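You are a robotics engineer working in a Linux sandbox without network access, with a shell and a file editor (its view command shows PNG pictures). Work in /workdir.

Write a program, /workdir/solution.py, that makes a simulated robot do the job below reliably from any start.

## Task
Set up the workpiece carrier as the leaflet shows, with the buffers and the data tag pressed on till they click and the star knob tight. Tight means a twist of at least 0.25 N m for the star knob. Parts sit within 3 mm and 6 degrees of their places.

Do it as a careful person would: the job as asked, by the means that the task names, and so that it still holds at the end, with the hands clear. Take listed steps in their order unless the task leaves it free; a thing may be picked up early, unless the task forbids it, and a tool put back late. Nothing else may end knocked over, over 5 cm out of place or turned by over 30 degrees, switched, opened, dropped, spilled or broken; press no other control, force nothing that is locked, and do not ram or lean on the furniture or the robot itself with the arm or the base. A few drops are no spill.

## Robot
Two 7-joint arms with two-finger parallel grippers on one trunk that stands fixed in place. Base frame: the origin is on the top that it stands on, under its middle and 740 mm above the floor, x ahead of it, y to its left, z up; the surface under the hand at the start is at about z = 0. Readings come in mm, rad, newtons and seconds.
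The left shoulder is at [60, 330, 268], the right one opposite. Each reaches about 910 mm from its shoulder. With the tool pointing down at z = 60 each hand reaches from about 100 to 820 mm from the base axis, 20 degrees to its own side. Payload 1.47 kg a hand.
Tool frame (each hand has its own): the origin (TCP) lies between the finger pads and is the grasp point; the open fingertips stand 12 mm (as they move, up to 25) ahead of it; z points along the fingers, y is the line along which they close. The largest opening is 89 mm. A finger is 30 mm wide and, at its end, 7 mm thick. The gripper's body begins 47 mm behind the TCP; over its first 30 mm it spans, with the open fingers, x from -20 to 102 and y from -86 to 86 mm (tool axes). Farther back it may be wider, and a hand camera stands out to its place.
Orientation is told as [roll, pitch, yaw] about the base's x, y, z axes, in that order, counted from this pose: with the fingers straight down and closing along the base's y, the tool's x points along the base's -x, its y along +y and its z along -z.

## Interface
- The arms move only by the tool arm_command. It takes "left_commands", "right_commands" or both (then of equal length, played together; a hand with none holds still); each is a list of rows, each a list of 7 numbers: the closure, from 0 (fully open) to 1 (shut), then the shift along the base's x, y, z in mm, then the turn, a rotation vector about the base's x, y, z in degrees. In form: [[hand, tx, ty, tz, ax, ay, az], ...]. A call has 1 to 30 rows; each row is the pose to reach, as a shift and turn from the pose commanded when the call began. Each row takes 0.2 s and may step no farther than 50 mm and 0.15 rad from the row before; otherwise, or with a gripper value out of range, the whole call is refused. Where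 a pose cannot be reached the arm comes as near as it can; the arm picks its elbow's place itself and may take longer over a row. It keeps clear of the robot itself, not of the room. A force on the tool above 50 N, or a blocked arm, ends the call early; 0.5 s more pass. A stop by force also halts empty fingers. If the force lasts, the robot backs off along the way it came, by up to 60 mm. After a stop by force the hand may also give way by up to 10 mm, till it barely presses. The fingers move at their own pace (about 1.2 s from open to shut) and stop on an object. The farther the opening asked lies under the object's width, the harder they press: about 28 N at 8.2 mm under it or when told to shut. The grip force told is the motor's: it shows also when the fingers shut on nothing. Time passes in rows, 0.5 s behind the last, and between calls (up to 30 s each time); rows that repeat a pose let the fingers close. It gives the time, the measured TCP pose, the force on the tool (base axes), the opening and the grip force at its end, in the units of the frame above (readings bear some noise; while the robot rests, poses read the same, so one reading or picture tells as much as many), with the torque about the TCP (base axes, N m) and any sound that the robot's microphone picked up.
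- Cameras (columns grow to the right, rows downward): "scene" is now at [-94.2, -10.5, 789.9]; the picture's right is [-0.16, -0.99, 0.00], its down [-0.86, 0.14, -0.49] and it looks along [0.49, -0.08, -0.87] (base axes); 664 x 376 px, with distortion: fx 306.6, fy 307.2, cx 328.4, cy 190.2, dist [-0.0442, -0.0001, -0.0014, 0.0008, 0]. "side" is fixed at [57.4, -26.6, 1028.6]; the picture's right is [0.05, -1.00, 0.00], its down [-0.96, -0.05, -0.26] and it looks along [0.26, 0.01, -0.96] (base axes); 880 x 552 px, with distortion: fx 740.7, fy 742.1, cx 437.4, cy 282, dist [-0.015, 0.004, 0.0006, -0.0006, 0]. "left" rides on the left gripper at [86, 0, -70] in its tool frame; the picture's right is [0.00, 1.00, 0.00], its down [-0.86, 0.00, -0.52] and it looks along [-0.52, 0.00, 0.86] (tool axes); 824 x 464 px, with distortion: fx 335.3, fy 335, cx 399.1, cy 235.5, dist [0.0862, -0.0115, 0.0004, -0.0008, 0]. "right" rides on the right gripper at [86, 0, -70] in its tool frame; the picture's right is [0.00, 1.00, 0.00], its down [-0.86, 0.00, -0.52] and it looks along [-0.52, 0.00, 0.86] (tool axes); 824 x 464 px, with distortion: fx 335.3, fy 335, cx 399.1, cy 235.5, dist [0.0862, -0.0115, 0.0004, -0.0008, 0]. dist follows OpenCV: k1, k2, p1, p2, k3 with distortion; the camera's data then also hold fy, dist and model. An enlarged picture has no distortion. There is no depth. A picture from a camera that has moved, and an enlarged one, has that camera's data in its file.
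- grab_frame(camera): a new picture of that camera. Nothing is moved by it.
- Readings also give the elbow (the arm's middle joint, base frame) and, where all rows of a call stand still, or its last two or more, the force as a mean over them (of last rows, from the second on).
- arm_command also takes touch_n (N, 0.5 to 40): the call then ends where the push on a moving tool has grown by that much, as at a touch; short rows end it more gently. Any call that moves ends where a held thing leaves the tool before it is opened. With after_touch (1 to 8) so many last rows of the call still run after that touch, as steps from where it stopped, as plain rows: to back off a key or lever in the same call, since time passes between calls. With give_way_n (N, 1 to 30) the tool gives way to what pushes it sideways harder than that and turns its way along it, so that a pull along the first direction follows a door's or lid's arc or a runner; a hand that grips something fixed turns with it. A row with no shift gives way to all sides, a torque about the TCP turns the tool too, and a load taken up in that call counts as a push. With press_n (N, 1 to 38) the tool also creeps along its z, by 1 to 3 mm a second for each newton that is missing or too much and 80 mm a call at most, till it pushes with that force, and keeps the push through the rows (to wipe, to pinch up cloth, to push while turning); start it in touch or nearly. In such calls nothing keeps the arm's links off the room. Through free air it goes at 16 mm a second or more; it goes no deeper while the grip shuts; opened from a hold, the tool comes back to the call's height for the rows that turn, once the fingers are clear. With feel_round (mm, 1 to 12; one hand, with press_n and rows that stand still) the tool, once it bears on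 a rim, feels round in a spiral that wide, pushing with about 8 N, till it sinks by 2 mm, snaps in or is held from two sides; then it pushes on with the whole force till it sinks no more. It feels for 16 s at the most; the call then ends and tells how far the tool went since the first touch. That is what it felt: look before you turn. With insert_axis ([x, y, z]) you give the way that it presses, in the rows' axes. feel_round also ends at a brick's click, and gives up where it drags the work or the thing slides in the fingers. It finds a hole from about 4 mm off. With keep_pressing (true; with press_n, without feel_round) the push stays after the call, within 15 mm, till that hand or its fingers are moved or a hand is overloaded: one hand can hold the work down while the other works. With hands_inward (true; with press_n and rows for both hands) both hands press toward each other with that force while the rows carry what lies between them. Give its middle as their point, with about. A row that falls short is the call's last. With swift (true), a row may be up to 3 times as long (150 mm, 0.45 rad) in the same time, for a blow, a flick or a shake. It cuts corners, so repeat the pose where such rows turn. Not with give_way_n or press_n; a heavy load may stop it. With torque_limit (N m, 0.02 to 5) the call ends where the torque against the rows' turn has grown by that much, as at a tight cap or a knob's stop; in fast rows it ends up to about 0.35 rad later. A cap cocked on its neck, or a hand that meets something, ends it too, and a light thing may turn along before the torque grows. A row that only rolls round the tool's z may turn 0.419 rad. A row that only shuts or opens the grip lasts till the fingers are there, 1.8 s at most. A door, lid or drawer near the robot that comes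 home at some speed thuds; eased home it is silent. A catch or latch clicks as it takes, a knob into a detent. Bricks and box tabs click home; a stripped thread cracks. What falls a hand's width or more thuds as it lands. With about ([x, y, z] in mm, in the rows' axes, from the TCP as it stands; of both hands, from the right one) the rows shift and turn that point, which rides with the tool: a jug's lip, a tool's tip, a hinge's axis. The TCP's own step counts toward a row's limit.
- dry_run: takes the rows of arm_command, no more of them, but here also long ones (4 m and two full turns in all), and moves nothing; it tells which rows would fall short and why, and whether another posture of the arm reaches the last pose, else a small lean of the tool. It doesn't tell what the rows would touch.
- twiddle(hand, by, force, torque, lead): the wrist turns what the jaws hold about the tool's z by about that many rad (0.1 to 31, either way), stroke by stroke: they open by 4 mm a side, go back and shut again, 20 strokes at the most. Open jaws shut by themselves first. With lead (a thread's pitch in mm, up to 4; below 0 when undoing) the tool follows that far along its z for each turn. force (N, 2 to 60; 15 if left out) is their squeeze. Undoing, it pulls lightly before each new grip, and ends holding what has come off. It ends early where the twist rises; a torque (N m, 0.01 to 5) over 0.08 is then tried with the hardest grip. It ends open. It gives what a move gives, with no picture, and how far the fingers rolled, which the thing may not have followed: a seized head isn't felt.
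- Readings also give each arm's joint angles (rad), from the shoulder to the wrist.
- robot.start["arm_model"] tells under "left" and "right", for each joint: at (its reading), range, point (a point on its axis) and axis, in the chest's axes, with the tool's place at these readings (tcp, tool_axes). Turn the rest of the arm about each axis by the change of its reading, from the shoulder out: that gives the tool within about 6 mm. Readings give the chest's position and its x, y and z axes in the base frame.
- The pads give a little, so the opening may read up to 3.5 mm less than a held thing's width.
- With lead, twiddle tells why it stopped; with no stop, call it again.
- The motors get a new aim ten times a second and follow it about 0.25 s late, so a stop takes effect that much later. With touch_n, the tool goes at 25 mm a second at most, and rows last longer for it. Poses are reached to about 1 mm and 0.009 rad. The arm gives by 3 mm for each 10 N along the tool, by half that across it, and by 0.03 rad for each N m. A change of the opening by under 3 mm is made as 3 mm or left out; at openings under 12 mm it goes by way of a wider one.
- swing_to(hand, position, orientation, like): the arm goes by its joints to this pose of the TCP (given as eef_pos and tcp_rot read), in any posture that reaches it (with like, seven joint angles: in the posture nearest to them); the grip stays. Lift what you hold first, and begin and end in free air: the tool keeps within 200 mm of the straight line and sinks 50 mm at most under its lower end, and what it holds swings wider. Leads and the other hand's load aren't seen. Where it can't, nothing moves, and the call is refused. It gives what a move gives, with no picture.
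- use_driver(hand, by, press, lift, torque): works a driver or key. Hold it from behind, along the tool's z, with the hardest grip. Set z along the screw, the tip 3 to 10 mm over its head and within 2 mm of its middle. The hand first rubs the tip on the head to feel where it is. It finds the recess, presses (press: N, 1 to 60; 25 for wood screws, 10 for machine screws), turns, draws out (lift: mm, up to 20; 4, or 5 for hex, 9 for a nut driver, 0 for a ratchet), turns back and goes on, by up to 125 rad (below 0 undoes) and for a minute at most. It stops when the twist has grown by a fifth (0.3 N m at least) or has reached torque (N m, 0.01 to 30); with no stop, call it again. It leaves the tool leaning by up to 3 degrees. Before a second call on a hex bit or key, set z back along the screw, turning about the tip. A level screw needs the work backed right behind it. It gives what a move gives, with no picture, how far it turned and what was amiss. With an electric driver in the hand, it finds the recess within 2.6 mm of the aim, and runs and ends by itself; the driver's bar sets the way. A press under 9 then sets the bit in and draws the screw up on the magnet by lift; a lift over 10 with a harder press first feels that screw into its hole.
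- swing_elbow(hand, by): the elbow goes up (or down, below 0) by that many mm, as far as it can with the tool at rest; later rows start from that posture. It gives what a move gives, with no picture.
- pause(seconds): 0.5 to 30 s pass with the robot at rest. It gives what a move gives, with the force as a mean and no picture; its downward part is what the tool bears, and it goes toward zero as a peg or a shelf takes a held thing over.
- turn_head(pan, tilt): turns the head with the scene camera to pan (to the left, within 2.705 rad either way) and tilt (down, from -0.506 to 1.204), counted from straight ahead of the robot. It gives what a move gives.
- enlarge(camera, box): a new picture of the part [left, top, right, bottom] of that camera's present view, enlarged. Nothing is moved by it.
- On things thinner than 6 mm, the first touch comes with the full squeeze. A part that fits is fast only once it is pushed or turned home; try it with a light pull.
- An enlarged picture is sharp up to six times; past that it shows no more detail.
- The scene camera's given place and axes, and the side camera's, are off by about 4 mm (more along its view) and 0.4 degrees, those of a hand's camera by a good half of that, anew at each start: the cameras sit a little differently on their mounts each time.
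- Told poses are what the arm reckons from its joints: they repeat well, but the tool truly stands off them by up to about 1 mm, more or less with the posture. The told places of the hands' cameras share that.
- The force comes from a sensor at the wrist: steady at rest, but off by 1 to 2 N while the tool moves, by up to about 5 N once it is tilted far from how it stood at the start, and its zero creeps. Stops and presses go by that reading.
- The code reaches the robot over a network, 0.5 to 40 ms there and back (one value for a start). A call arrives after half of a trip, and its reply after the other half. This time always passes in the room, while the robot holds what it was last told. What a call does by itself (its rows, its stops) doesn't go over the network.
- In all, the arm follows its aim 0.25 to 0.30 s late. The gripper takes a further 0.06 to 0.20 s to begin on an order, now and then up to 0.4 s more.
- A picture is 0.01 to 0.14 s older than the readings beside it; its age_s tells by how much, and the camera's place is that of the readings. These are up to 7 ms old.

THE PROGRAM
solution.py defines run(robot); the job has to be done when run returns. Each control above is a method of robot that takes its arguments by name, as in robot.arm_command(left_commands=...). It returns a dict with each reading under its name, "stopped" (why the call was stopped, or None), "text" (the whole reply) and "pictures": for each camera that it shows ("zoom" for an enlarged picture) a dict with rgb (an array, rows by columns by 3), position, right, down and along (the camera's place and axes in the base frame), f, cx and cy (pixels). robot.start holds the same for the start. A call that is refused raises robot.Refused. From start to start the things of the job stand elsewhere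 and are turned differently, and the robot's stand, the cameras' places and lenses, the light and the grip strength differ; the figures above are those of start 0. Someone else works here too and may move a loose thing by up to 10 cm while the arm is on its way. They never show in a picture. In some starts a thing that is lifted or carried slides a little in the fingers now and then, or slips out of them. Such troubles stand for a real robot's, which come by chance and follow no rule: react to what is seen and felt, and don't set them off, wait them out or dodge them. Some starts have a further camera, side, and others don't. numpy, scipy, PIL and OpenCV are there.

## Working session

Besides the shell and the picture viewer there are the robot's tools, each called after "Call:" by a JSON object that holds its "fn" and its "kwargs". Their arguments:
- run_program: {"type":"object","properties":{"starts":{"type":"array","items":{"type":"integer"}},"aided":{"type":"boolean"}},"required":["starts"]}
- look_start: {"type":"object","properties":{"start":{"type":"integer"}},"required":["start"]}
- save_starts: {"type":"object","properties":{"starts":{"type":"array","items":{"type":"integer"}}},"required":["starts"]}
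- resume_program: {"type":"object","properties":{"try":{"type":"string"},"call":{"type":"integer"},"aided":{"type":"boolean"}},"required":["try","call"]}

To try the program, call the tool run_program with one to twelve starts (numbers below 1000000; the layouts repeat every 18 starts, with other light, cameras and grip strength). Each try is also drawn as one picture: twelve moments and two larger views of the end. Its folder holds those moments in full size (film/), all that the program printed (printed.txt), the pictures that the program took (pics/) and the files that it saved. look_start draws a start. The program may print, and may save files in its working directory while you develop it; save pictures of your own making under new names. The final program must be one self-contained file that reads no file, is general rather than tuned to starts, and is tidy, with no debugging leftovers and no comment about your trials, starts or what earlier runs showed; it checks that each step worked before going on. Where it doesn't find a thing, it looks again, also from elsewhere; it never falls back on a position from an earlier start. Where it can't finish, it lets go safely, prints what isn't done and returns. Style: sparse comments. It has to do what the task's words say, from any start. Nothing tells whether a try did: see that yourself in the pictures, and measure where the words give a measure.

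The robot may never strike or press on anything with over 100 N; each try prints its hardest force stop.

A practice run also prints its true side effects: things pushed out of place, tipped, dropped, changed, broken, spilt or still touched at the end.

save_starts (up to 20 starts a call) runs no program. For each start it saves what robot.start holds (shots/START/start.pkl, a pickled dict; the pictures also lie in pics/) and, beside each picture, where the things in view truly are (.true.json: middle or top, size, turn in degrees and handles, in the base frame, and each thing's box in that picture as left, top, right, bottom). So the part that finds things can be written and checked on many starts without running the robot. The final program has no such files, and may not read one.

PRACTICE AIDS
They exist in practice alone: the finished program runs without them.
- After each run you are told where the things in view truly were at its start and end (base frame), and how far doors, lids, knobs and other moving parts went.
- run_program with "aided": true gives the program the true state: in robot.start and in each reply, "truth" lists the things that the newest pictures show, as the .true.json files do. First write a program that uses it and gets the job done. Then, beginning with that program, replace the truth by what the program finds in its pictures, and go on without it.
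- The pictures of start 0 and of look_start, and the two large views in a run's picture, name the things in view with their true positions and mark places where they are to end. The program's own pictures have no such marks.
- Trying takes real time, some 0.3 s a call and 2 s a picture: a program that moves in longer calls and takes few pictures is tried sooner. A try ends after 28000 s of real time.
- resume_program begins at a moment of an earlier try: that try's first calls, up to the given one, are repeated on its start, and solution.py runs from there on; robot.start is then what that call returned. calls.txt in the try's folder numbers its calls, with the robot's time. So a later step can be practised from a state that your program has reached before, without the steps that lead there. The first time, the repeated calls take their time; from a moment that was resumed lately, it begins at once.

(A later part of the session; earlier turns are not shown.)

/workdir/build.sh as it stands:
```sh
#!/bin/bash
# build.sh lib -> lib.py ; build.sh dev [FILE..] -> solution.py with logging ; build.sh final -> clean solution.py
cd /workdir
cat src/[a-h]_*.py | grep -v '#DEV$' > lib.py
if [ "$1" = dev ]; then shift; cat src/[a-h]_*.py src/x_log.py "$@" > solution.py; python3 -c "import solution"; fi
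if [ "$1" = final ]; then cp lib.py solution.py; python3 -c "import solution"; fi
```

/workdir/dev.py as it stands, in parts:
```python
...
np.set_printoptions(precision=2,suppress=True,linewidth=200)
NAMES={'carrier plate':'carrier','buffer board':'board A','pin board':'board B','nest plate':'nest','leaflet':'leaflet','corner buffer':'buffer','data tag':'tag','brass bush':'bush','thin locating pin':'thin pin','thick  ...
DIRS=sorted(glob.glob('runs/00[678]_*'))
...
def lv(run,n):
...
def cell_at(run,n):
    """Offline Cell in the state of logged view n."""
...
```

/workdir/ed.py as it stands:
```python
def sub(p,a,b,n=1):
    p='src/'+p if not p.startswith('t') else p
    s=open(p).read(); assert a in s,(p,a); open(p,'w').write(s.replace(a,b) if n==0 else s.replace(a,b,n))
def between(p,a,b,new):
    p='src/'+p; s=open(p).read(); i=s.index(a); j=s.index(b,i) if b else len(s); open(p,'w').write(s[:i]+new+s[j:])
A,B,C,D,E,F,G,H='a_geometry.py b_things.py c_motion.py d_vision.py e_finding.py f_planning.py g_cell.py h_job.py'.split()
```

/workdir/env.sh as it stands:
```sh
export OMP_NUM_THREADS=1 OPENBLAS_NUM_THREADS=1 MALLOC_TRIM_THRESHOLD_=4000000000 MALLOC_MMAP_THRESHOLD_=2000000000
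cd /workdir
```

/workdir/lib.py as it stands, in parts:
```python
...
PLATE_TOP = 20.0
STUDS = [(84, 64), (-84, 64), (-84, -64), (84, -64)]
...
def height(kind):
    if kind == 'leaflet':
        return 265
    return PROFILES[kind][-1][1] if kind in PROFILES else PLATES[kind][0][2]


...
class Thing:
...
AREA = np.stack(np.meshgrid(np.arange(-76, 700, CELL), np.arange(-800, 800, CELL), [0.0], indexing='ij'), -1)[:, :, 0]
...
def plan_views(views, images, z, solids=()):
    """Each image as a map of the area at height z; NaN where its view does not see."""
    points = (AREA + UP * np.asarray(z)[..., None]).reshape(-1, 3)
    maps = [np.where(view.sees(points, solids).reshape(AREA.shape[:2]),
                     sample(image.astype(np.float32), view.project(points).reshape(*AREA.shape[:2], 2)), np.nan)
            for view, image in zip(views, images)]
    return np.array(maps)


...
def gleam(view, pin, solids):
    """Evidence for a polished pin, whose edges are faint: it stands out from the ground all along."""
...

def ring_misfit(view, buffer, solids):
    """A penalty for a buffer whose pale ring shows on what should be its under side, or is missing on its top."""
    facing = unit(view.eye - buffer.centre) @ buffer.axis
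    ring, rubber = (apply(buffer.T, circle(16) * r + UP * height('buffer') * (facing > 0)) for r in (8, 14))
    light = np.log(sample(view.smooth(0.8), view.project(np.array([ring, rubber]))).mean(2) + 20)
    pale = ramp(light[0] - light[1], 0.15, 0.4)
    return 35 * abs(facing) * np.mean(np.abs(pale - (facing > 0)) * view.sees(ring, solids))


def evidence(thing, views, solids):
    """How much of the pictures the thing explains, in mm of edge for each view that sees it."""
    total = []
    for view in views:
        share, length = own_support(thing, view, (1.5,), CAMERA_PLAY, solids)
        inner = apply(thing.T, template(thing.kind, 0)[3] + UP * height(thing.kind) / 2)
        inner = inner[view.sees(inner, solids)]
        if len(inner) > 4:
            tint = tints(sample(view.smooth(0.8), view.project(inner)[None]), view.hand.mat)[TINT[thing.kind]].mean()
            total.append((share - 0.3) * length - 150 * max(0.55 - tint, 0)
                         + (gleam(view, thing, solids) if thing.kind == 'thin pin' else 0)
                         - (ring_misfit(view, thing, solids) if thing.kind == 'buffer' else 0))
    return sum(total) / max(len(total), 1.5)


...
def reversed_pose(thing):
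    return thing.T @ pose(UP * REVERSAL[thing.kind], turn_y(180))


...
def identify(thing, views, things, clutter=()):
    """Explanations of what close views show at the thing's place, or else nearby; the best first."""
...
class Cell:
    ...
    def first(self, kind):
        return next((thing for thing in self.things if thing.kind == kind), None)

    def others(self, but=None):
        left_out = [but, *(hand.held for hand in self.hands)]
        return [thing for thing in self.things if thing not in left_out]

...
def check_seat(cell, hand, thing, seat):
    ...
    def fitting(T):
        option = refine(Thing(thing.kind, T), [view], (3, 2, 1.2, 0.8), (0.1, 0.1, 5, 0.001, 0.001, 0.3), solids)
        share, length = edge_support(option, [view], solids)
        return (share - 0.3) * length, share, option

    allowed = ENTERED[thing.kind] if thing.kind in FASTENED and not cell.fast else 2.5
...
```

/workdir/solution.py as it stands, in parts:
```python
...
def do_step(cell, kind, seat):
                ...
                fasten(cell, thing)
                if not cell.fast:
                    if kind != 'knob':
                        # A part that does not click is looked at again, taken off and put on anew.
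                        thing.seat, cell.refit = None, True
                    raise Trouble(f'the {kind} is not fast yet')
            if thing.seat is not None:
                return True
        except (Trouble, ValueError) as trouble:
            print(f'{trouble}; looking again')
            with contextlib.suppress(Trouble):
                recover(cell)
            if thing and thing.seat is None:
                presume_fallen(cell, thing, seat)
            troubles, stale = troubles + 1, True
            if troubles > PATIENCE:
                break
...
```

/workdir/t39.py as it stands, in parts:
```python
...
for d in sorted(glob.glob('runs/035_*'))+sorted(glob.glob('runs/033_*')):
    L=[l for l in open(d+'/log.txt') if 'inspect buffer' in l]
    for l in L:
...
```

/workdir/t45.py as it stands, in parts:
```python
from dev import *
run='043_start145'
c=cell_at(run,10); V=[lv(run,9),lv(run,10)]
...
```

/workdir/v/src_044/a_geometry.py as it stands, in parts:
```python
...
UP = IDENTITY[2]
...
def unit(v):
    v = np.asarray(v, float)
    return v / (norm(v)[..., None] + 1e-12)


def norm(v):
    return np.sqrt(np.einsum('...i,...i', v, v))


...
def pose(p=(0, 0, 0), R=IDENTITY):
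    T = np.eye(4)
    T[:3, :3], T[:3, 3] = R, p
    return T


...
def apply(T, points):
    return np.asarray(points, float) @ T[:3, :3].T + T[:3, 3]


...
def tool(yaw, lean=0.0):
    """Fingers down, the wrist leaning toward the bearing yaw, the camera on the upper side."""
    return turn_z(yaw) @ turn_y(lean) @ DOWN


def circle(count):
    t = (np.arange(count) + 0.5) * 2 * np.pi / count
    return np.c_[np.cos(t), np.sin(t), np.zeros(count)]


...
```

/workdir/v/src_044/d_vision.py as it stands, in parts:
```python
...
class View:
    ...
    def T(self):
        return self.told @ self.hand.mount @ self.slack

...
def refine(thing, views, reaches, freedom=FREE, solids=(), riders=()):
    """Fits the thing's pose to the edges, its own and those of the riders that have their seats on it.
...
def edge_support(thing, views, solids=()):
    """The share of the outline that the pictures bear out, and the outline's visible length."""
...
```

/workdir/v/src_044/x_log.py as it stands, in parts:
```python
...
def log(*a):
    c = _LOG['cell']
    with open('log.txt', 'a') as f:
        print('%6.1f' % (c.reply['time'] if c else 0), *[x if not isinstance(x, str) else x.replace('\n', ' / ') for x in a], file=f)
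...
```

View /workdir/v/m.png

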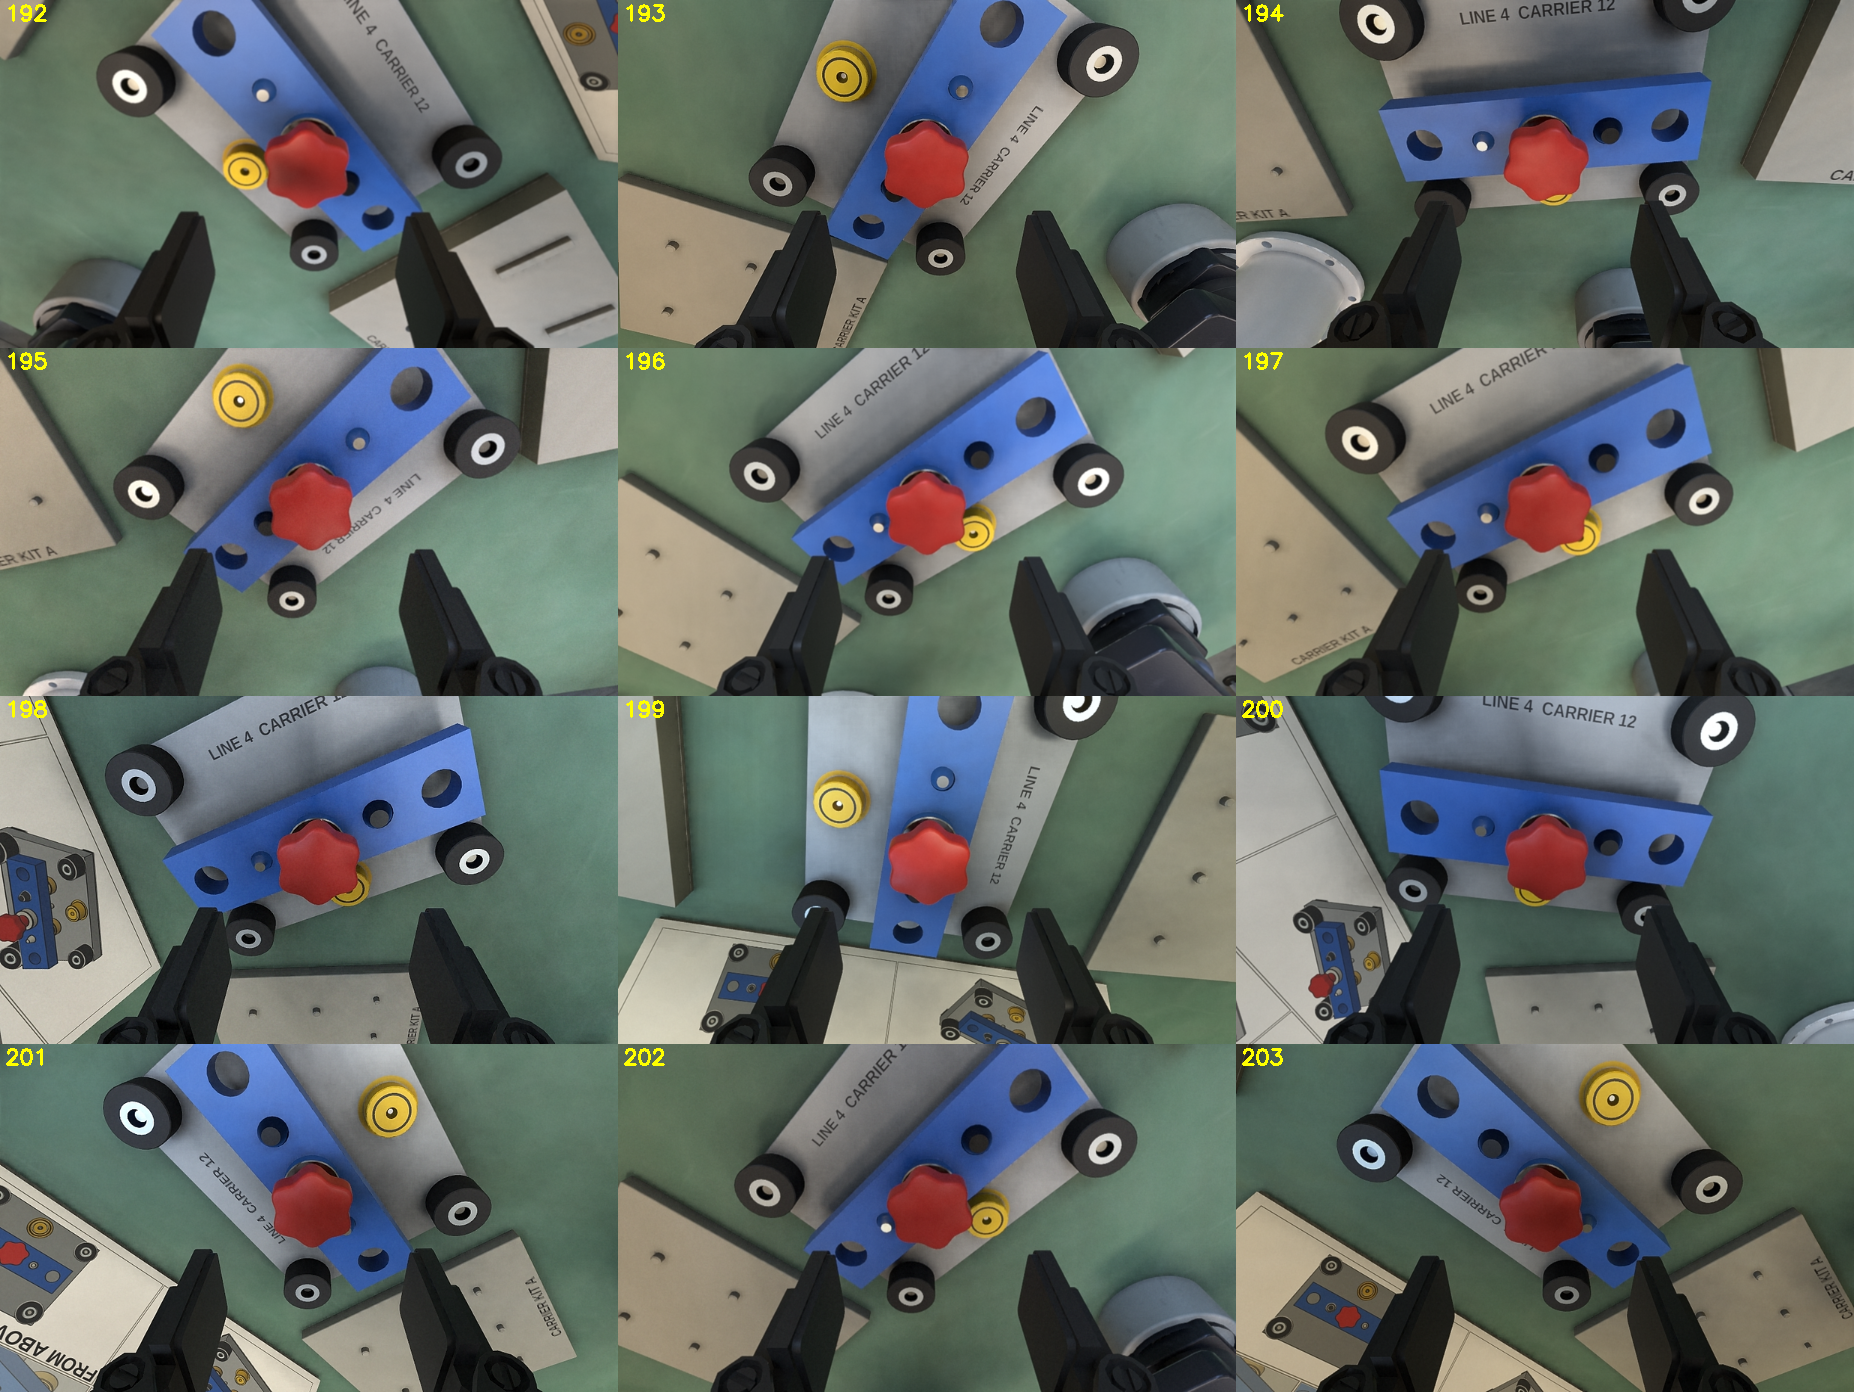

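```bash
cd /workdir; . ./env.sh; python3 - <<'E'
import cv2,numpy as np,glob
ims=[]
for s in range(192,204):
    f=sorted(glob.glob('runs/044_start%d/film/*.png'%s))
    if s==192: print(f)
    im=cv2.imread([x for x in f if '/11_' in x][0]); h,w=im.shape[:2]
    im=im[int(h*.3):int(h*.75),int(w*.3):int(w*.7)]
    im=cv2.resize(im,(600,380),interpolation=cv2.INTER_CUBIC); cv2.putText(im,str(s),(5,20),0,0.7,(0,255,255),2); ims.append(im)
cv2.imwrite('v/m.png',np.vstack([np.hstack(ims[i:i+3]) for i in range(0,12,3)]))
E
for s in 196 200 197; do echo == $s; grep -n -E "enlarge" runs/044_start$s/calls.txt | awk '{print $2}' | tr '\n' ' ' | cut -c1-600; echo; done; head -5 runs/044_start196/calls.txt; ls runs/044_start196/pics | grep png | head -70 | tr '\n' ' '
```

```text
['runs/044_start192/film/00_0s.png', 'runs/044_start192/film/01_27s.png', 'runs/044_start192/film/02_63s.png', 'runs/044_start192/film/03_111s.png', 'runs/044_start192/film/04_168s.png', 'runs/044_start192/film/05_212s.png', 'runs/044_start192/film/06_264s.png', 'runs/044_start192/film/07_332s.png', 'runs/044_start192/film/08_411s.png', 'runs/044_start192/film/09_544s.png', 'runs/044_start192/film/10_674s.png', 'runs/044_start192/film/11_919s.png']
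== 196
12.9 19.8 28.6 35.5 58.5 63.3 72.0 76.8 107.6 109.5 115.6 129.4 137.7 140.1 150.1 152.6 154.6 159.4 171.5 179.5 181.9 191.4 195.3 197.7 205.3 219.5 228.2 234.7 241.4 250.3 257.0 296.6 301.1 306.3 317.0 324.1 337.0 347.4 354.9 358.1 365.1 371.2 378.0 388.2 395.1 434.1 436.1 442.7 458.3 468.6 471.3 481.3 484.8 486.8 496.3 511.5 518.5 521.2 531.1 538.5 540.5 547.7 565.0 573.3 576.4 578.9 614.9 640.5 642.6 656.3 677.2 680.7 686.3 705.2 713.1 716.7 718.8 732.9 752.4 760.5 768.0 771.8 780.9 793.4 800.9 804.6 807.0 812.1 823.7 833.7 843.9 845.9 854.4 868.4 877.7 880.0 884.4 890.7 901.1 1085.3 

== 200
13.0 19.8 28.5 35.3 57.8 61.4 68.5 71.9 101.4 103.5 108.6 121.5 129.4 133.8 141.2 150.0 156.8 197.3 200.9 204.7 215.4 225.4 227.6 237.6 244.3 246.2 250.6 265.4 274.7 277.1 287.9 290.9 293.2 298.5 312.3 319.3 321.9 332.5 334.4 338.7 351.4 364.2 371.6 376.3 386.4 388.3 390.2 396.0 409.8 416.4 418.9 429.5 436.2 438.1 445.2 464.4 472.4 475.9 478.1 482.9 500.4 508.2 512.8 520.3 529.1 545.7 554.1 557.8 560.1 565.5 576.2 584.5 587.5 590.3 594.2 606.1 617.3 623.1 626.2 632.7 644.3 653.2 657.6 659.5 665.7 676.6 857.1 

== 197
13.1 19.9 28.6 35.4 57.9 63.3 71.8 76.4 106.0 108.0 112.7 126.0 134.4 136.7 146.6 149.6 152.0 157.1 169.8 178.1 180.9 191.0 193.2 195.1 201.5 214.2 222.6 226.5 233.1 241.9 248.5 289.2 292.7 298.5 309.5 318.0 320.8 330.6 333.8 335.9 342.4 360.2 369.7 372.9 382.2 387.3 389.4 395.9 409.8 416.6 419.3 429.1 437.0 439.1 450.1 468.4 476.4 479.8 482.9 488.2 502.0 509.8 512.1 514.0 517.8 533.8 542.4 547.8 555.1 566.3 583.4 591.1 597.9 599.9 603.7 615.3 626.6 632.7 634.6 639.5 650.9 659.6 661.6 664.8 671.1 681.4 863.8 

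1 1.2 s arm_command
2 2.6 s arm_command
3 2.7 s dry_run
4 7.4 s arm_command
5 9.4 s arm_command
000_left.png 000_right.png 000_scene.png 000_side.png 009_zoom.png 014_zoom.png 020_zoom.png 025_zoom.png 033_zoom.png 038_zoom.png 045_zoom.png 050_zoom.png 058_zoom.png 061_zoom.png 067_zoom.png 077_zoom.png 084_zoom.png 088_zoom.png 094_zoom.png 097_zoom.png 100_zoom.png 106_zoom.png 115_zoom.png 122_zoom.png 126_zoom.png 132_zoom.png 135_zoom.png 138_zoom.png 145_zoom.png 154_zoom.png 161_zoom.png 167_zoom.png 172_zoom.png 178_zoom.png 183_zoom.png 190_zoom.png 194_zoom.png 199_zoom.png 207_zoom.png 212_zoom.png 221_zoom.png 227_zoom.png 232_zoom.png 235_zoom.png 242_zoom.png 247_zoom.png 251_zoom.png 259_zoom.png 263_zoom.png 270_zoom.png 273_zoom.png 278_zoom.png 287_zoom.png 294_zoom.png 298_zoom.png 304_zoom.png 307_zoom.png 310_zoom.png 316_zoom.png 326_zoom.png 332_zoom.png 336_zoom.png 341_zoom.png 347_zoom.png 350_zoom.png 355_zoom.png 365_zoom.png 371_zoom.png 374_zoom.png 377_zoom.png 
```

View /workdir/v/m.png

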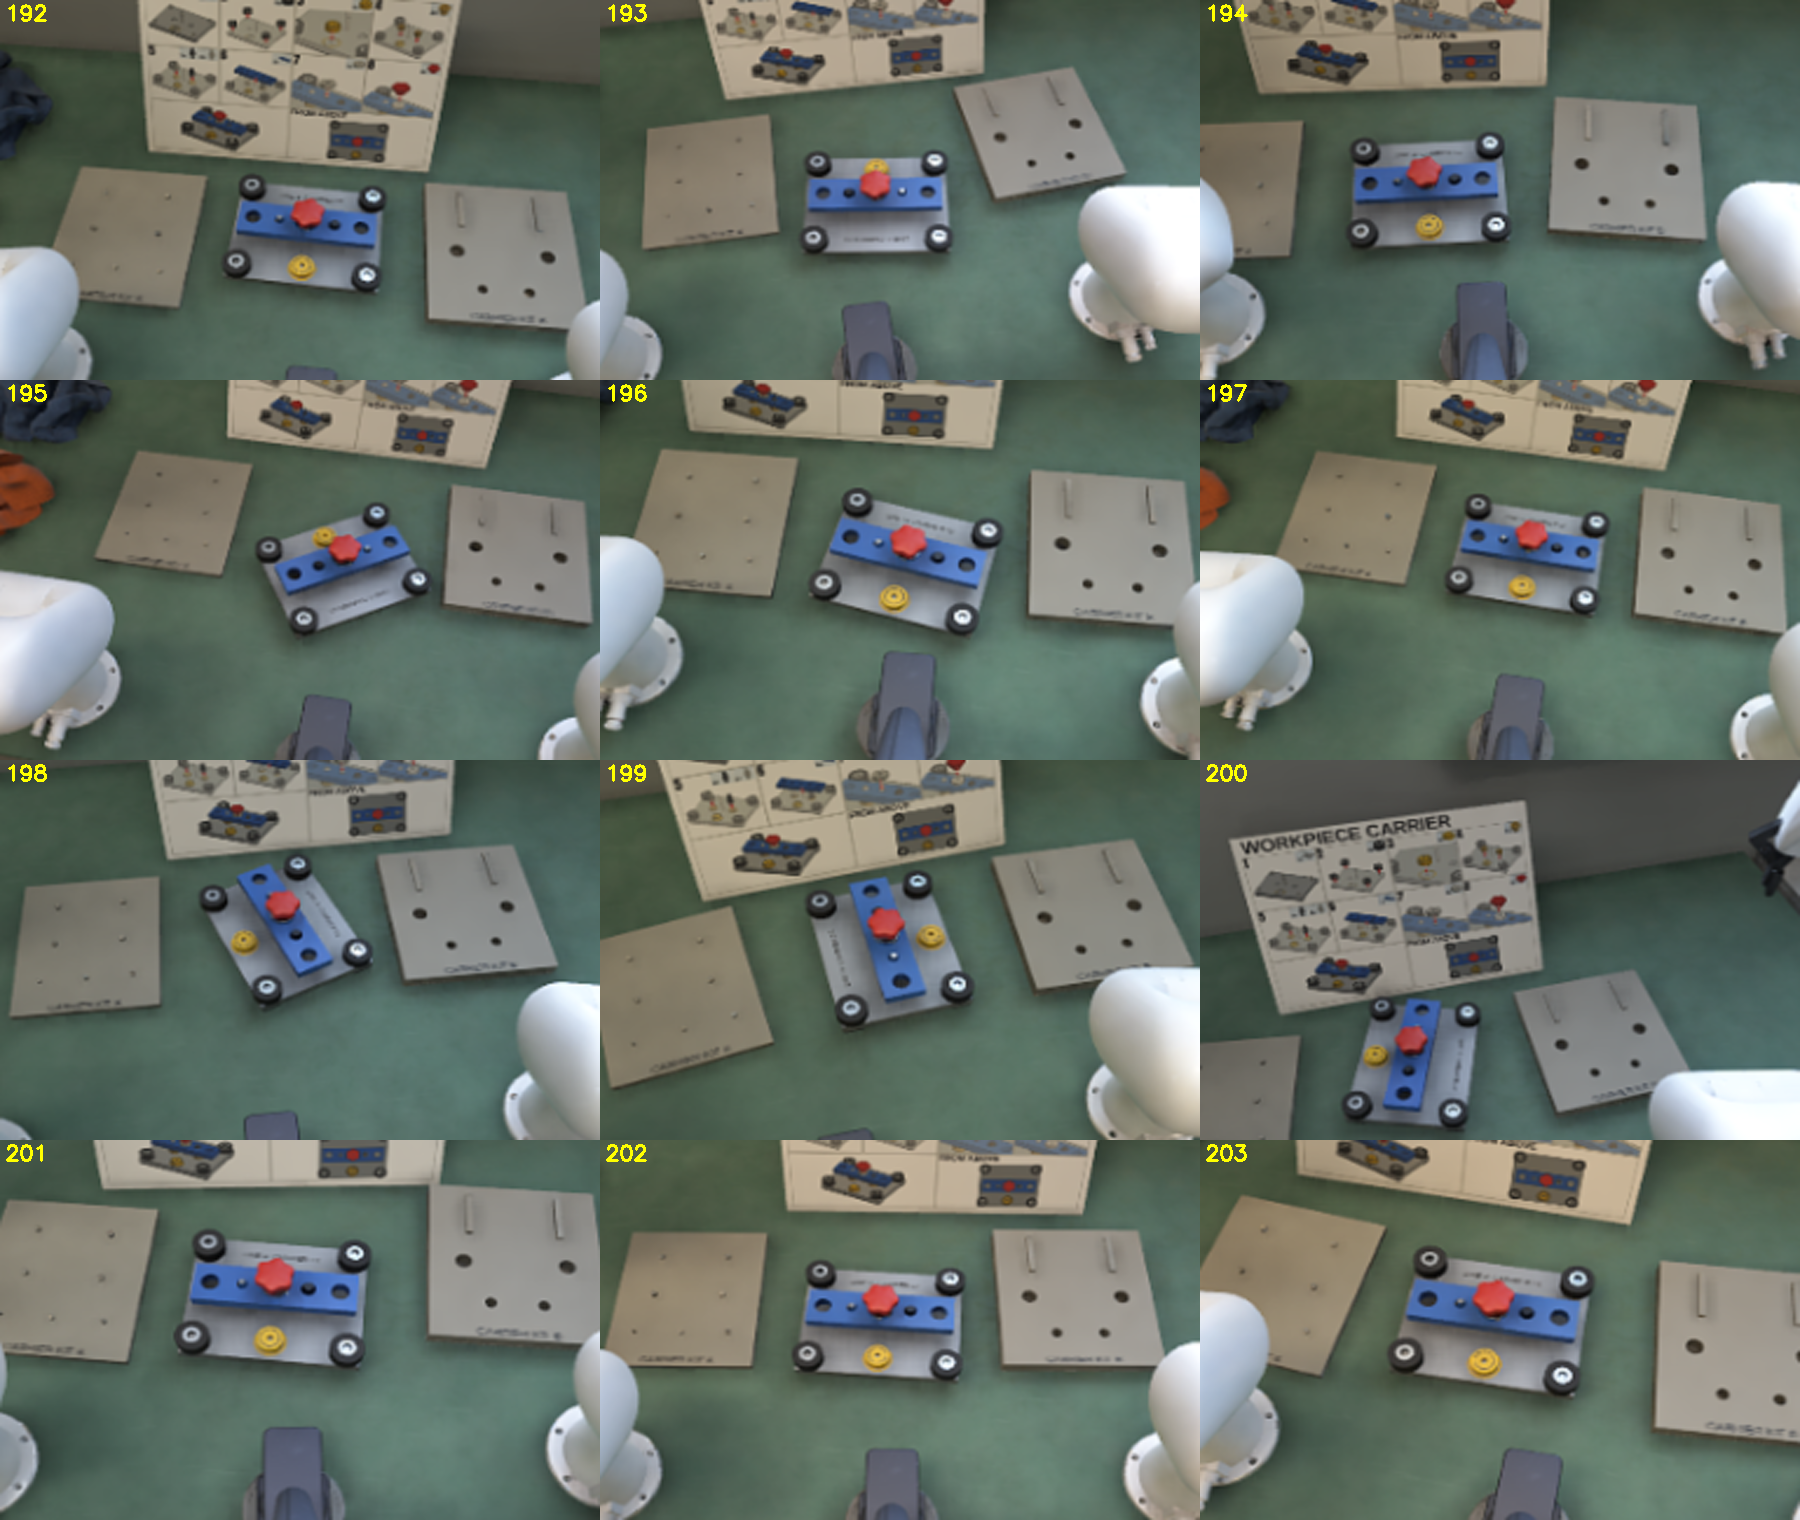

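```bash
cd /workdir; . ./env.sh; python3 - <<'E'
import cv2,numpy as np,glob
ims=[]
for s,idx in ((196,(25,26,31,32)),(200,(11,12,17,18)),(197,(25,26,31,32))):
    f=sorted(glob.glob('runs/044_start%d/pics/*_zoom.png'%s))
    for i in idx:
        im=cv2.resize(cv2.imread(f[i]),(463,261)); cv2.putText(im,'%d %s'%(s,f[i][-12:-9]),(5,20),0,0.7,(0,255,255),2); ims.append(im)
cv2.imwrite('v/m.png',np.vstack([np.hstack(ims[i:i+4]) for i in range(0,12,4)]))
E
```

```text
(no output)
```

View /workdir/v/m.png

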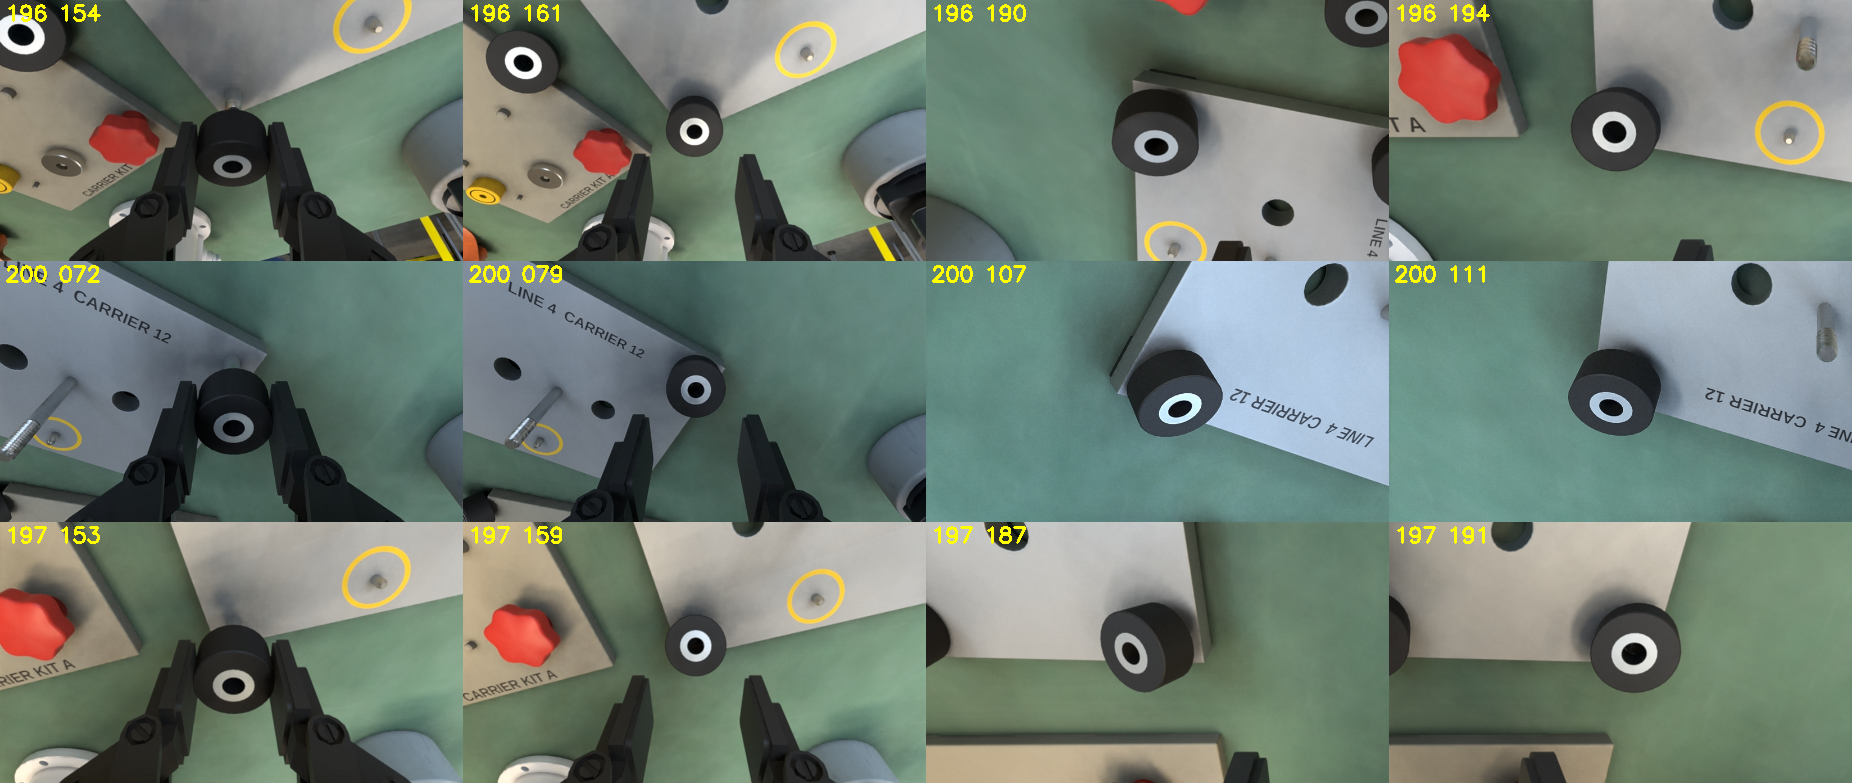

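```bash
cd /workdir; . ./env.sh; python3 - <<'E'
from ed import *
sub(E,'''def ring_misfit(view, buffer, solids):
    """A penalty for a buffer whose pale ring shows on what should be its under side, or is missing on its top."""
    facing = unit(view.eye - buffer.centre) @ buffer.axis
    ring, rubber = (apply(buffer.T, circle(16) * r + UP * height('buffer') * (facing > 0)) for r in (8, 14))
''','''def ring_misfit(view, thing, solids):
    """A penalty for a buffer whose pale ring shows on what should be its under side, or is missing on its top."""
    if thing.kind != 'buffer':
        return 0
    facing = unit(view.eye - thing.centre) @ thing.axis
    ring, rubber = (apply(thing.T, circle(16) * r + UP * height('buffer') * (facing > 0)) for r in (8, 14))
''')
sub(E,'''            total.append((share - 0.3) * length - 150 * max(0.55 - tint, 0)
                         + (gleam(view, thing, solids) if thing.kind == 'thin pin' else 0)
                         - (ring_misfit(view, thing, solids) if thing.kind == 'buffer' else 0))
''','''            total.append((share - 0.3) * length - 150 * max(0.55 - tint, 0) - ring_misfit(view, thing, solids)
                         + (gleam(view, thing, solids) if thing.kind == 'thin pin' else 0))
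''')
sub(H,"        return (share - 0.3) * length, share, option\n","        return (share - 0.3) * length - ring_misfit(view, option, solids), share, option\n")
E
./build.sh lib; cat > t46.py <<'E'
from dev import *
c=cell_at('043_start145',10)
for k in ('nest','knob','thick pin','washer'):
    t=c.first(k)
    print(k,[(o.kind,round(o.score)) for o in identify(t,[],c.others(but=t),c.clutter)[:2]])
# seat checks of buffers in logged runs: margin between upright and reversed
import re
M=[]
for run in sorted(glob.glob('runs/042_*'))[:8]:
    L=open(run+'/log.txt').read().splitlines()
    for a,b in zip(L,L[1:]):
        if 'seat buffer' in b and ' carrier ' in a:
            v=lv(run[5:],int(a.split()[2])); car=v.first('carrier')
            car=refine(Thing('carrier',car.T),[v],(5,3.5,2.5,1.5,1,0.8),(1.5,1.5,0.7,0.0015,0.0015,0.01))
            seats=[car.T@pose((*at,PLATE_TOP)) for at in STUDS]
            home=min(seats,key=lambda T:norm((T[:3,3]-v.tool[:3,3])[:2]))
            def fitting(T):
                o=refine(Thing('buffer',T),[v],(3,2,1.2,0.8),(0.1,0.1,5,0.001,0.001,0.3)); s,l=edge_support(o,[v]); return (s-0.3)*l,s,o,ring_misfit(v,o,[])
            u=max((fitting(home@pose(UP*z)) for z in (0,3.5,7)),key=lambda o:o[1]); r=fitting(reversed_pose(u[2]))
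            M.append((u[0]-r[0],u[0]-u[3]-r[0]+r[3]))
M=np.array(M); print(len(M)); print(M[np.argsort(M[:,0])][:12].round())
E
timeout 500 python3 t46.py; cat src/a_geometry.py | sed -n 20,140p; sed -n 1,150p src/d_vision.py
```

```text
# ---------------------------------------------------------------- geometry

IDENTITY = np.eye(3)
UP = IDENTITY[2]
DOWN = np.diag([-1.0, 1.0, -1.0])


def rating(option):
    return option[0]


def unit(v):
    v = np.asarray(v, float)
    return v / (norm(v)[..., None] + 1e-12)


def norm(v):
    return np.sqrt(np.einsum('...i,...i', v, v))


def wrap(angle):
    return (angle + np.pi) % (2 * np.pi) - np.pi


def angle_between(a, b):
    return np.degrees(np.arccos(np.clip(unit(a) @ unit(b), -1, 1)))


def rot(v):
    x, y, z = map(float, v)
    angle = math.sqrt(x * x + y * y + z * z) + 1e-12
    K = np.array([[0, -z, y], [z, 0, -x], [-y, x, 0]]) / angle
    return IDENTITY + math.sin(angle) * K + (1 - math.cos(angle)) * K @ K


def rotvec(R):
    return Rotation.from_matrix(R).as_rotvec()


def turn_z(degrees):
    return rot([0, 0, np.radians(degrees)])


def turn_y(degrees):
    return rot([0, np.radians(degrees), 0])


def turn_onto(a, b):
    """The shortest rotation that takes direction a to direction b."""
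    axis = np.cross(unit(a), unit(b))
    if norm(axis) < 1e-9:
        axis = np.cross(a, [0.6, 0.64, 0.48])
    return rot(unit(axis) * np.radians(angle_between(a, b)))


def pose(p=(0, 0, 0), R=IDENTITY):
    T = np.eye(4)
    T[:3, :3], T[:3, 3] = R, p
    return T


def inverse(T):
    return pose(-T[:3, :3].T @ T[:3, 3], T[:3, :3].T)


def apply(T, points):
    return np.asarray(points, float) @ T[:3, :3].T + T[:3, 3]


def shifted(T, by):
    return pose(T[:3, 3] + by, T[:3, :3])


def backed(T, by):
    return shifted(T, -by * T[:3, 2])


def heading(T):
    return np.degrees(np.arctan2(T[1, 0], T[0, 0]))


def tool(yaw, lean=0.0):
    """Fingers down, the wrist leaning toward the bearing yaw, the camera on the upper side."""
    return turn_z(yaw) @ turn_y(lean) @ DOWN


def circle(count):
    t = (np.arange(count) + 0.5) * 2 * np.pi / count
    return np.c_[np.cos(t), np.sin(t), np.zeros(count)]


def box(centre, size):
    return pose(centre), np.array(size, float) / 2, False


def cylinder(x, y, radius, low, high):
    return pose([x, y, (low + high) / 2]), np.array([radius, radius, (high - low) / 2]), True


def distance(points, solid):
    """Signed distance from points to a box or a cylinder."""
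    T, half, is_round = solid
    q = np.abs((points - T[:3, 3]) @ T[:3, :3])
    a, b, c = q[..., 0] - half[0], q[..., 1] - half[1], q[..., 2] - half[2]
    if is_round:
        a, b = np.hypot(q[..., 0], q[..., 1]) - half[0], -1e3
    outside = np.maximum(a, 0) ** 2 + np.maximum(b, 0) ** 2 + np.maximum(c, 0) ** 2
    return np.sqrt(outside) + np.minimum(np.maximum(np.maximum(a, b), c), 0)


def box_surface(low, high, spacing):
    axes = [np.linspace(a, b, int(np.ceil((b - a) / spacing)) + 1) for a, b in zip(low, high)]
    grid = np.stack(np.meshgrid(*axes), -1).reshape(-1, 3)
    return grid[(np.isclose(grid, low) | np.isclose(grid, high)).any(1)]


# ---------------------------------------------------------------- outlines and pictures

def outline(kind, eye, step):
    """Points, tangents and weights of the edges that a thing shows to an eye in its own frame."""
    grain = 2.0 ** np.round(np.log2(norm(eye) / 60))
    return stored_outline(kind, tuple(np.round(eye / grain) * grain + 0.01), step)


@functools.lru_cache(3000)
def stored_outline(kind, eye, step):
    return (round_outline if kind in PROFILES else flat_outline)(kind, np.array(eye), step)


def ring(kind, radius, z, angles):
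    if kind == 'knob' and radius > 12:
        radius = radius * (1 + STAR_LOBE * np.cos(6 * angles))
    return np.stack([radius * np.cos(angles), radius * np.sin(angles), np.full(len(angles), z)], 1)


def round_outline(kind, eye, step):
    profile = PROFILES[kind]
    count = 72
    angles = np.arange(count) * 2 * np.pi / count
    rings = [ring(kind, r, z, angles) for r, z in profile]
    tangents = [unit(np.roll(P, -1, 0) - np.roll(P, 1, 0)) for P in rings]
    normals = [-UP] + [unit(np.cross(t0 + t1, b - a))
                       for a, b, t0, t1 in zip(rings, rings[1:], tangents, tangents[1:])] + [UP]
    pieces = []
    for i, P in enumerate(rings):
        below, above = (((eye - P) * n).sum(1) > 0 for n in normals[i:i + 2])
        beside_face = any(np.abs(n[..., 2]).min() > 0.99 for n in normals[i:i + 2])
        crease = np.mean((normals[i] * normals[i + 1]).sum(-1)) < (0.8 if beside_face else 0.6)
        weight = np.where(below != above, 1.0, 0.5 * crease * below)
        weight[np.arange(count) % max(1, round(count * step / (2 * np.pi * profile[i][0]))) > 0] = 0
        pieces.append((P, tangents[i], weight))
    for i, (a, b) in enumerate(zip(rings, rings[1:])):
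        if profile[i + 1][1] - profile[i][1] < 1.5:
            continue
        facing = ((eye - a) * normals[i + 1]).sum(1)
        for j in np.nonzero(facing * np.roll(facing, -1) < 0)[0]:
            k = (j + 1) % count
            share = facing[j] / (facing[j] - facing[k])
            pieces.append(line_piece(a[j] + share * (a[k] - a[j]), b[j] + share * (b[k] - b[j]), step))
    for outward, radii, z in zip((-1, 1), FACE_CIRCLES.get(kind, ()), (0, height(kind))):
        if unit(eye - UP * z)[2] * outward > 0.12:
            pieces += [circle_piece((0, 0, z), r, step) for r in radii]
    points, tangents, weights = join(pieces)
    probes = points[:, None] + unit(eye - points)[:, None] * (0.6 * 1.35 ** np.arange(16))[:, None]
    radii, levels = np.array(profile, float).T
    limit = np.interp(probes[..., 2], levels + 1e-6 * np.arange(len(levels)), radii, left=0, right=0)
    if kind == 'knob':
        limit *= 1 + STAR_LOBE * (limit > 12) * np.cos(6 * np.arctan2(probes[..., 1], probes[..., 0]))
    seen = (np.hypot(probes[..., 0], probes[..., 1]) > limit - 0.15).all(1)
    return points[seen], tangents[seen], weights[seen]


def circle_piece(centre, radius, step):
    rim = circle(max(8, int(2 * np.pi * radius / step)))
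    return rim * radius + centre, np.cross(UP, rim), 1.0


def line_piece(a, b, step, weight=1.0):
    a, b = np.array(a, float), np.array(b, float)
    count = int(norm(b - a) / step) + 1
    return a + (b - a) * ((np.arange(count) + 0.5) / count)[:, None], unit(b - a), weight


def join(pieces):
    points = np.vstack([p[0] for p in pieces])
    tangents = np.vstack([np.broadcast_to(p[1], p[0].shape) for p in pieces])
    weights = np.concatenate([np.broadcast_to(p[2], len(p[0])) for p in pieces])
    return points[weights > 0], tangents[weights > 0], weights[weights > 0]


def flat_outline(kind, eye, step):
    if kind == 'leaflet':
        corners = [(-210, 96, 265), (-210, 0, 0.5), (210, 0, 0.5), (210, 96, 265)]
        return join([line_piece(a, b, 4 * step) for a, b in zip(corners, corners[1:])])
    (length, width, top), circles, posts = PLATES[kind]
    corners = np.array([(1, 1, 0), (-1, 1, 0), (-1, -1, 0), (1, -1, 0)]) * [length / 2, width / 2, 0]
    pieces = [circle_piece((x, y, top), r, step) for x, y, r in circles]
    for a, b in zip(corners, np.roll(corners, -1, 0)):
        facing = unit(eye - a) @ unit(a + b)
        pieces.append(line_piece(a + UP * top, b + UP * top, 2.5 * step, 0.5 if facing > 0 else 1.0))
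        if kind == 'nest' and facing > 0.1:
            pieces.append(line_piece(a, b, 2.5 * step))
    for post, at in posts:
        points, tangents, weights = outline(post, np.round((eye - [*at, top]) / 10) * 10, step)
        pieces.append((points + [*at, top], tangents, weights))
    points, tangents, weights = join(pieces)
    seen = ~hidden(points, eye, own_solids(kind)[1:], -1.5)
    return points[seen], tangents[seen], weights[seen]


def hidden(points, eye, solids, grow):
    """Which points lie behind one of the solids."""
    result, directions = np.zeros(len(points), bool), unit(points - eye)
    for T, half, is_round in solids:
        half, toward = np.maximum(half + grow, 0.1), T[:3, 3] - eye
        tangent = toward @ toward - half @ half
        close = np.nonzero(directions @ toward > (np.sqrt(tangent) if tangent > 0 else -np.inf))[0]
        if len(close) == 0:
            continue
        start, ray = -toward @ T[:3, :3], (points[close] - eye) @ T[:3, :3] + 1e-9
        near, far = ((-np.sign(ray) * half - start) / ray).max(1), ((np.sign(ray) * half - start) / ray).min(1)
        if is_round:
            a, b = (ray[:, :2] ** 2).sum(1), ray[:, :2] @ start[:2]
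            root = np.sqrt(np.maximum(b * b - a * (start[:2] @ start[:2] - half[0] ** 2), 0))
            near, far = np.maximum(near, (-b - root) / a), np.minimum(far, (-b + root) / a)
        result[close] |= (near < far) & (near < 1) & (far > 0)
    return result


def finger_solids(T, gap):
    solids = []
    for side, (out, back, front) in itertools.product((-1, 1), ((8, 20, 0), (11, 38, 20), (22, 52, 38), (42, 100, 52))):
        centre = (0, side * (gap + out) / 2, fingertip(gap) - (back + front) / 2)
        solids.append((T @ pose(centre), np.array([32, out, back - front]) / 2, False))
    return solids


def sample(image, pixels):
    grid = np.asarray(pixels, np.float32)
    values = cv2.remap(image, grid.reshape(len(grid), -1, 2), None, cv2.INTER_LINEAR, borderMode=cv2.BORDER_REPLICATE)
    return values.reshape(grid.shape[:-1] + image.shape[2:])


def ramp(x, zero, one):
    return np.clip((x - zero) / (one - zero), 0, 1)


def mat_colour(view):
    colours = view.smooth(1.6)[::4, ::4].reshape(-1, 3)
    r, g, b = np.log(colours + 8).T
    green = np.where(g > np.maximum(r, b), g - (r + b) / 2, -1)
    return np.median(colours[green > np.percentile(green, 70)], 0)


def tints(rgb, mat):
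    """How well each pixel fits each colour, judged against the colour of the mat."""
    r, g, b = np.moveaxis(np.log(rgb / mat + 0.08), -1, 0)
    warm, light, reddish = (r + g) / 2 - b, (r + g + b) / 3, ramp(r - g, 0.6, 0.9)
    yellow, blue = ramp(warm, 0.25, 0.5) * (1 - reddish), ramp(-warm, 0.25, 0.45)
    plain = (1 - reddish) * (1 - yellow) * (1 - blue)
    grey = plain * ramp((r + b) / 2 - g, 0.06, 0.13)
    black = np.maximum(ramp(light, -0.5, -1.0) * (1 - reddish) * (1 - yellow), grey * ramp(light, 0.15, -0.3))
    glare = ramp(rgb.min(-1), 170, 210) * ramp(rgb[..., 0], 225, 245)
    return {'red': reddish * ramp(g - b, 0.6, 0.4), 'yellow': np.maximum(yellow, 0.55 * glare), 'blue': blue,
            'plain': np.maximum(plain, glare), 'black': black, 'white': grey * ramp(light, 0, 0.3),Traceback (most recent call last):
  File "/workdir/t46.py", line 5, in <module>
    print(k,[(o.kind,round(o.score)) for o in identify(t,[],c.others(but=t),c.clutter)[:2]])
                                              ~~~~~~~~^^^^^^^^^^^^^^^^^^^^^^^^^^^^^^^^
  File "/workdir/lib.py", line 1264, in identify
    place = (find_flat('nest', views, things) or thing).T
             ~~~~~~~~~^^^^^^^^^^^^^^^^^^^^^^^
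  File "/workdir/lib.py", line 1012, in find_flat
    places = [T for T in rectangles(filled, inner, outer, range(0, 180, 4))
                         ~~~~~~~~~~^^^^^^^^^^^^^^^^^^^^^^^^^^^^^^^^^^^^^^^^
  File "/workdir/lib.py", line 988, in rectangles
    scores.append(cv2.filter2D(np.float32(filled), -1, np.float32(kernel), borderType=cv2.BORDER_CONSTANT))
                  ~~~~~~~~~~~~^^^^^^^^^^^^^^^^^^^^^^^^^^^^^^^^^^^^^^^^^^^^^^^^^^^^^^^^^^^^^^^^^^^^^^^^^^^^
cv2.error: OpenCV(4.12.0) :-1: error: (-5:Bad argument) in function 'filter2D'
> Overload resolution failed:
>  - src is not a numpy array, neither a scalar
>  - Expected Ptr<cv::UMat> for argument 'src'
```

```bash
cd /workdir; . ./env.sh; python3 - <<'E'
from ed import *
sub(E,"    return np.array(maps)\n","    return np.reshape(maps, (len(maps), *AREA.shape[:2]))\n")
E
./build.sh lib; timeout 500 python3 t46.py
```

```text
nest [('nest', -38), ('nest', -38)]
knob [('knob', 0)]
thick pin [('thick pin', 0)]
washer [('washer', 0)]
64
[[-1. 20.]
 [ 0. 24.]
 [ 3. 26.]
 [ 5. 35.]
 [ 6. 36.]
 [ 7. 32.]
 [47. 61.]
 [51. 67.]
 [54. 70.]
 [63. 94.]
 [64. 89.]
 [64. 86.]]
```

```bash
cd /workdir; . ./env.sh; python3 - <<'E'
from ed import *
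sub(H,"except (Trouble, ValueError) as trouble:","except (Trouble, ValueError, cv2.error) as trouble:")
E
./build.sh final; rm -rf v/src_045; cp -r src v/src_045; awk 'length>120' solution.py; grep -c "#DEV" solution.py; python3 - <<'E'
import ast,re
s=open('/workdir/solution.py').read(); t=ast.parse(s)
names=[n.name for n in ast.walk(t) if isinstance(n,(ast.FunctionDef,ast.ClassDef))]+[x.id for n in t.body if isinstance(n,ast.Assign) for y in n.targets for x in ast.walk(y) if isinstance(x,ast.Name)]
print('unused:',[n for n in names if len(re.findall(r'\b%s\b'%n,s))<2])
E
grep -n "^ *#" solution.py | grep -v -- "-----"
```

```text
0
unused: []
139:# Outlines of the round things as (radius, height), from the foot up.
154:# Radii of the circles that show on the under side and on the top.
169:# Flat things: size, circles on the top as (x, y, radius), and what stands on the top.
211:# The robot lets no hand come closer to the arms' columns than this.
1291:# Where the fingers may take a part: from and to which height, and its width there.
1298:# Up to which tilt a part that is let go falls on its foot, and between which tilts on its side.
1342:        # Edge to edge and off the middle, for a plate that lies beside the pins.
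1349:        # End to end, which only serves to fetch a lying part out of a tight spot.
1463:        # A lying part rolls aside, so one finger may come down close along it.
1581:# Poses from which a hand sees its half of the table: x, y, z, bearing and lean; each round looks from elsewhere.
1801:# The leaflet's steps: the part and its seat on the carrier.
1806:# How high above its seat a part meets its post or hole, and how low it has to get to count as threaded on.
2102:                        # A part that does not click is looked at again, taken off and put on anew.
```

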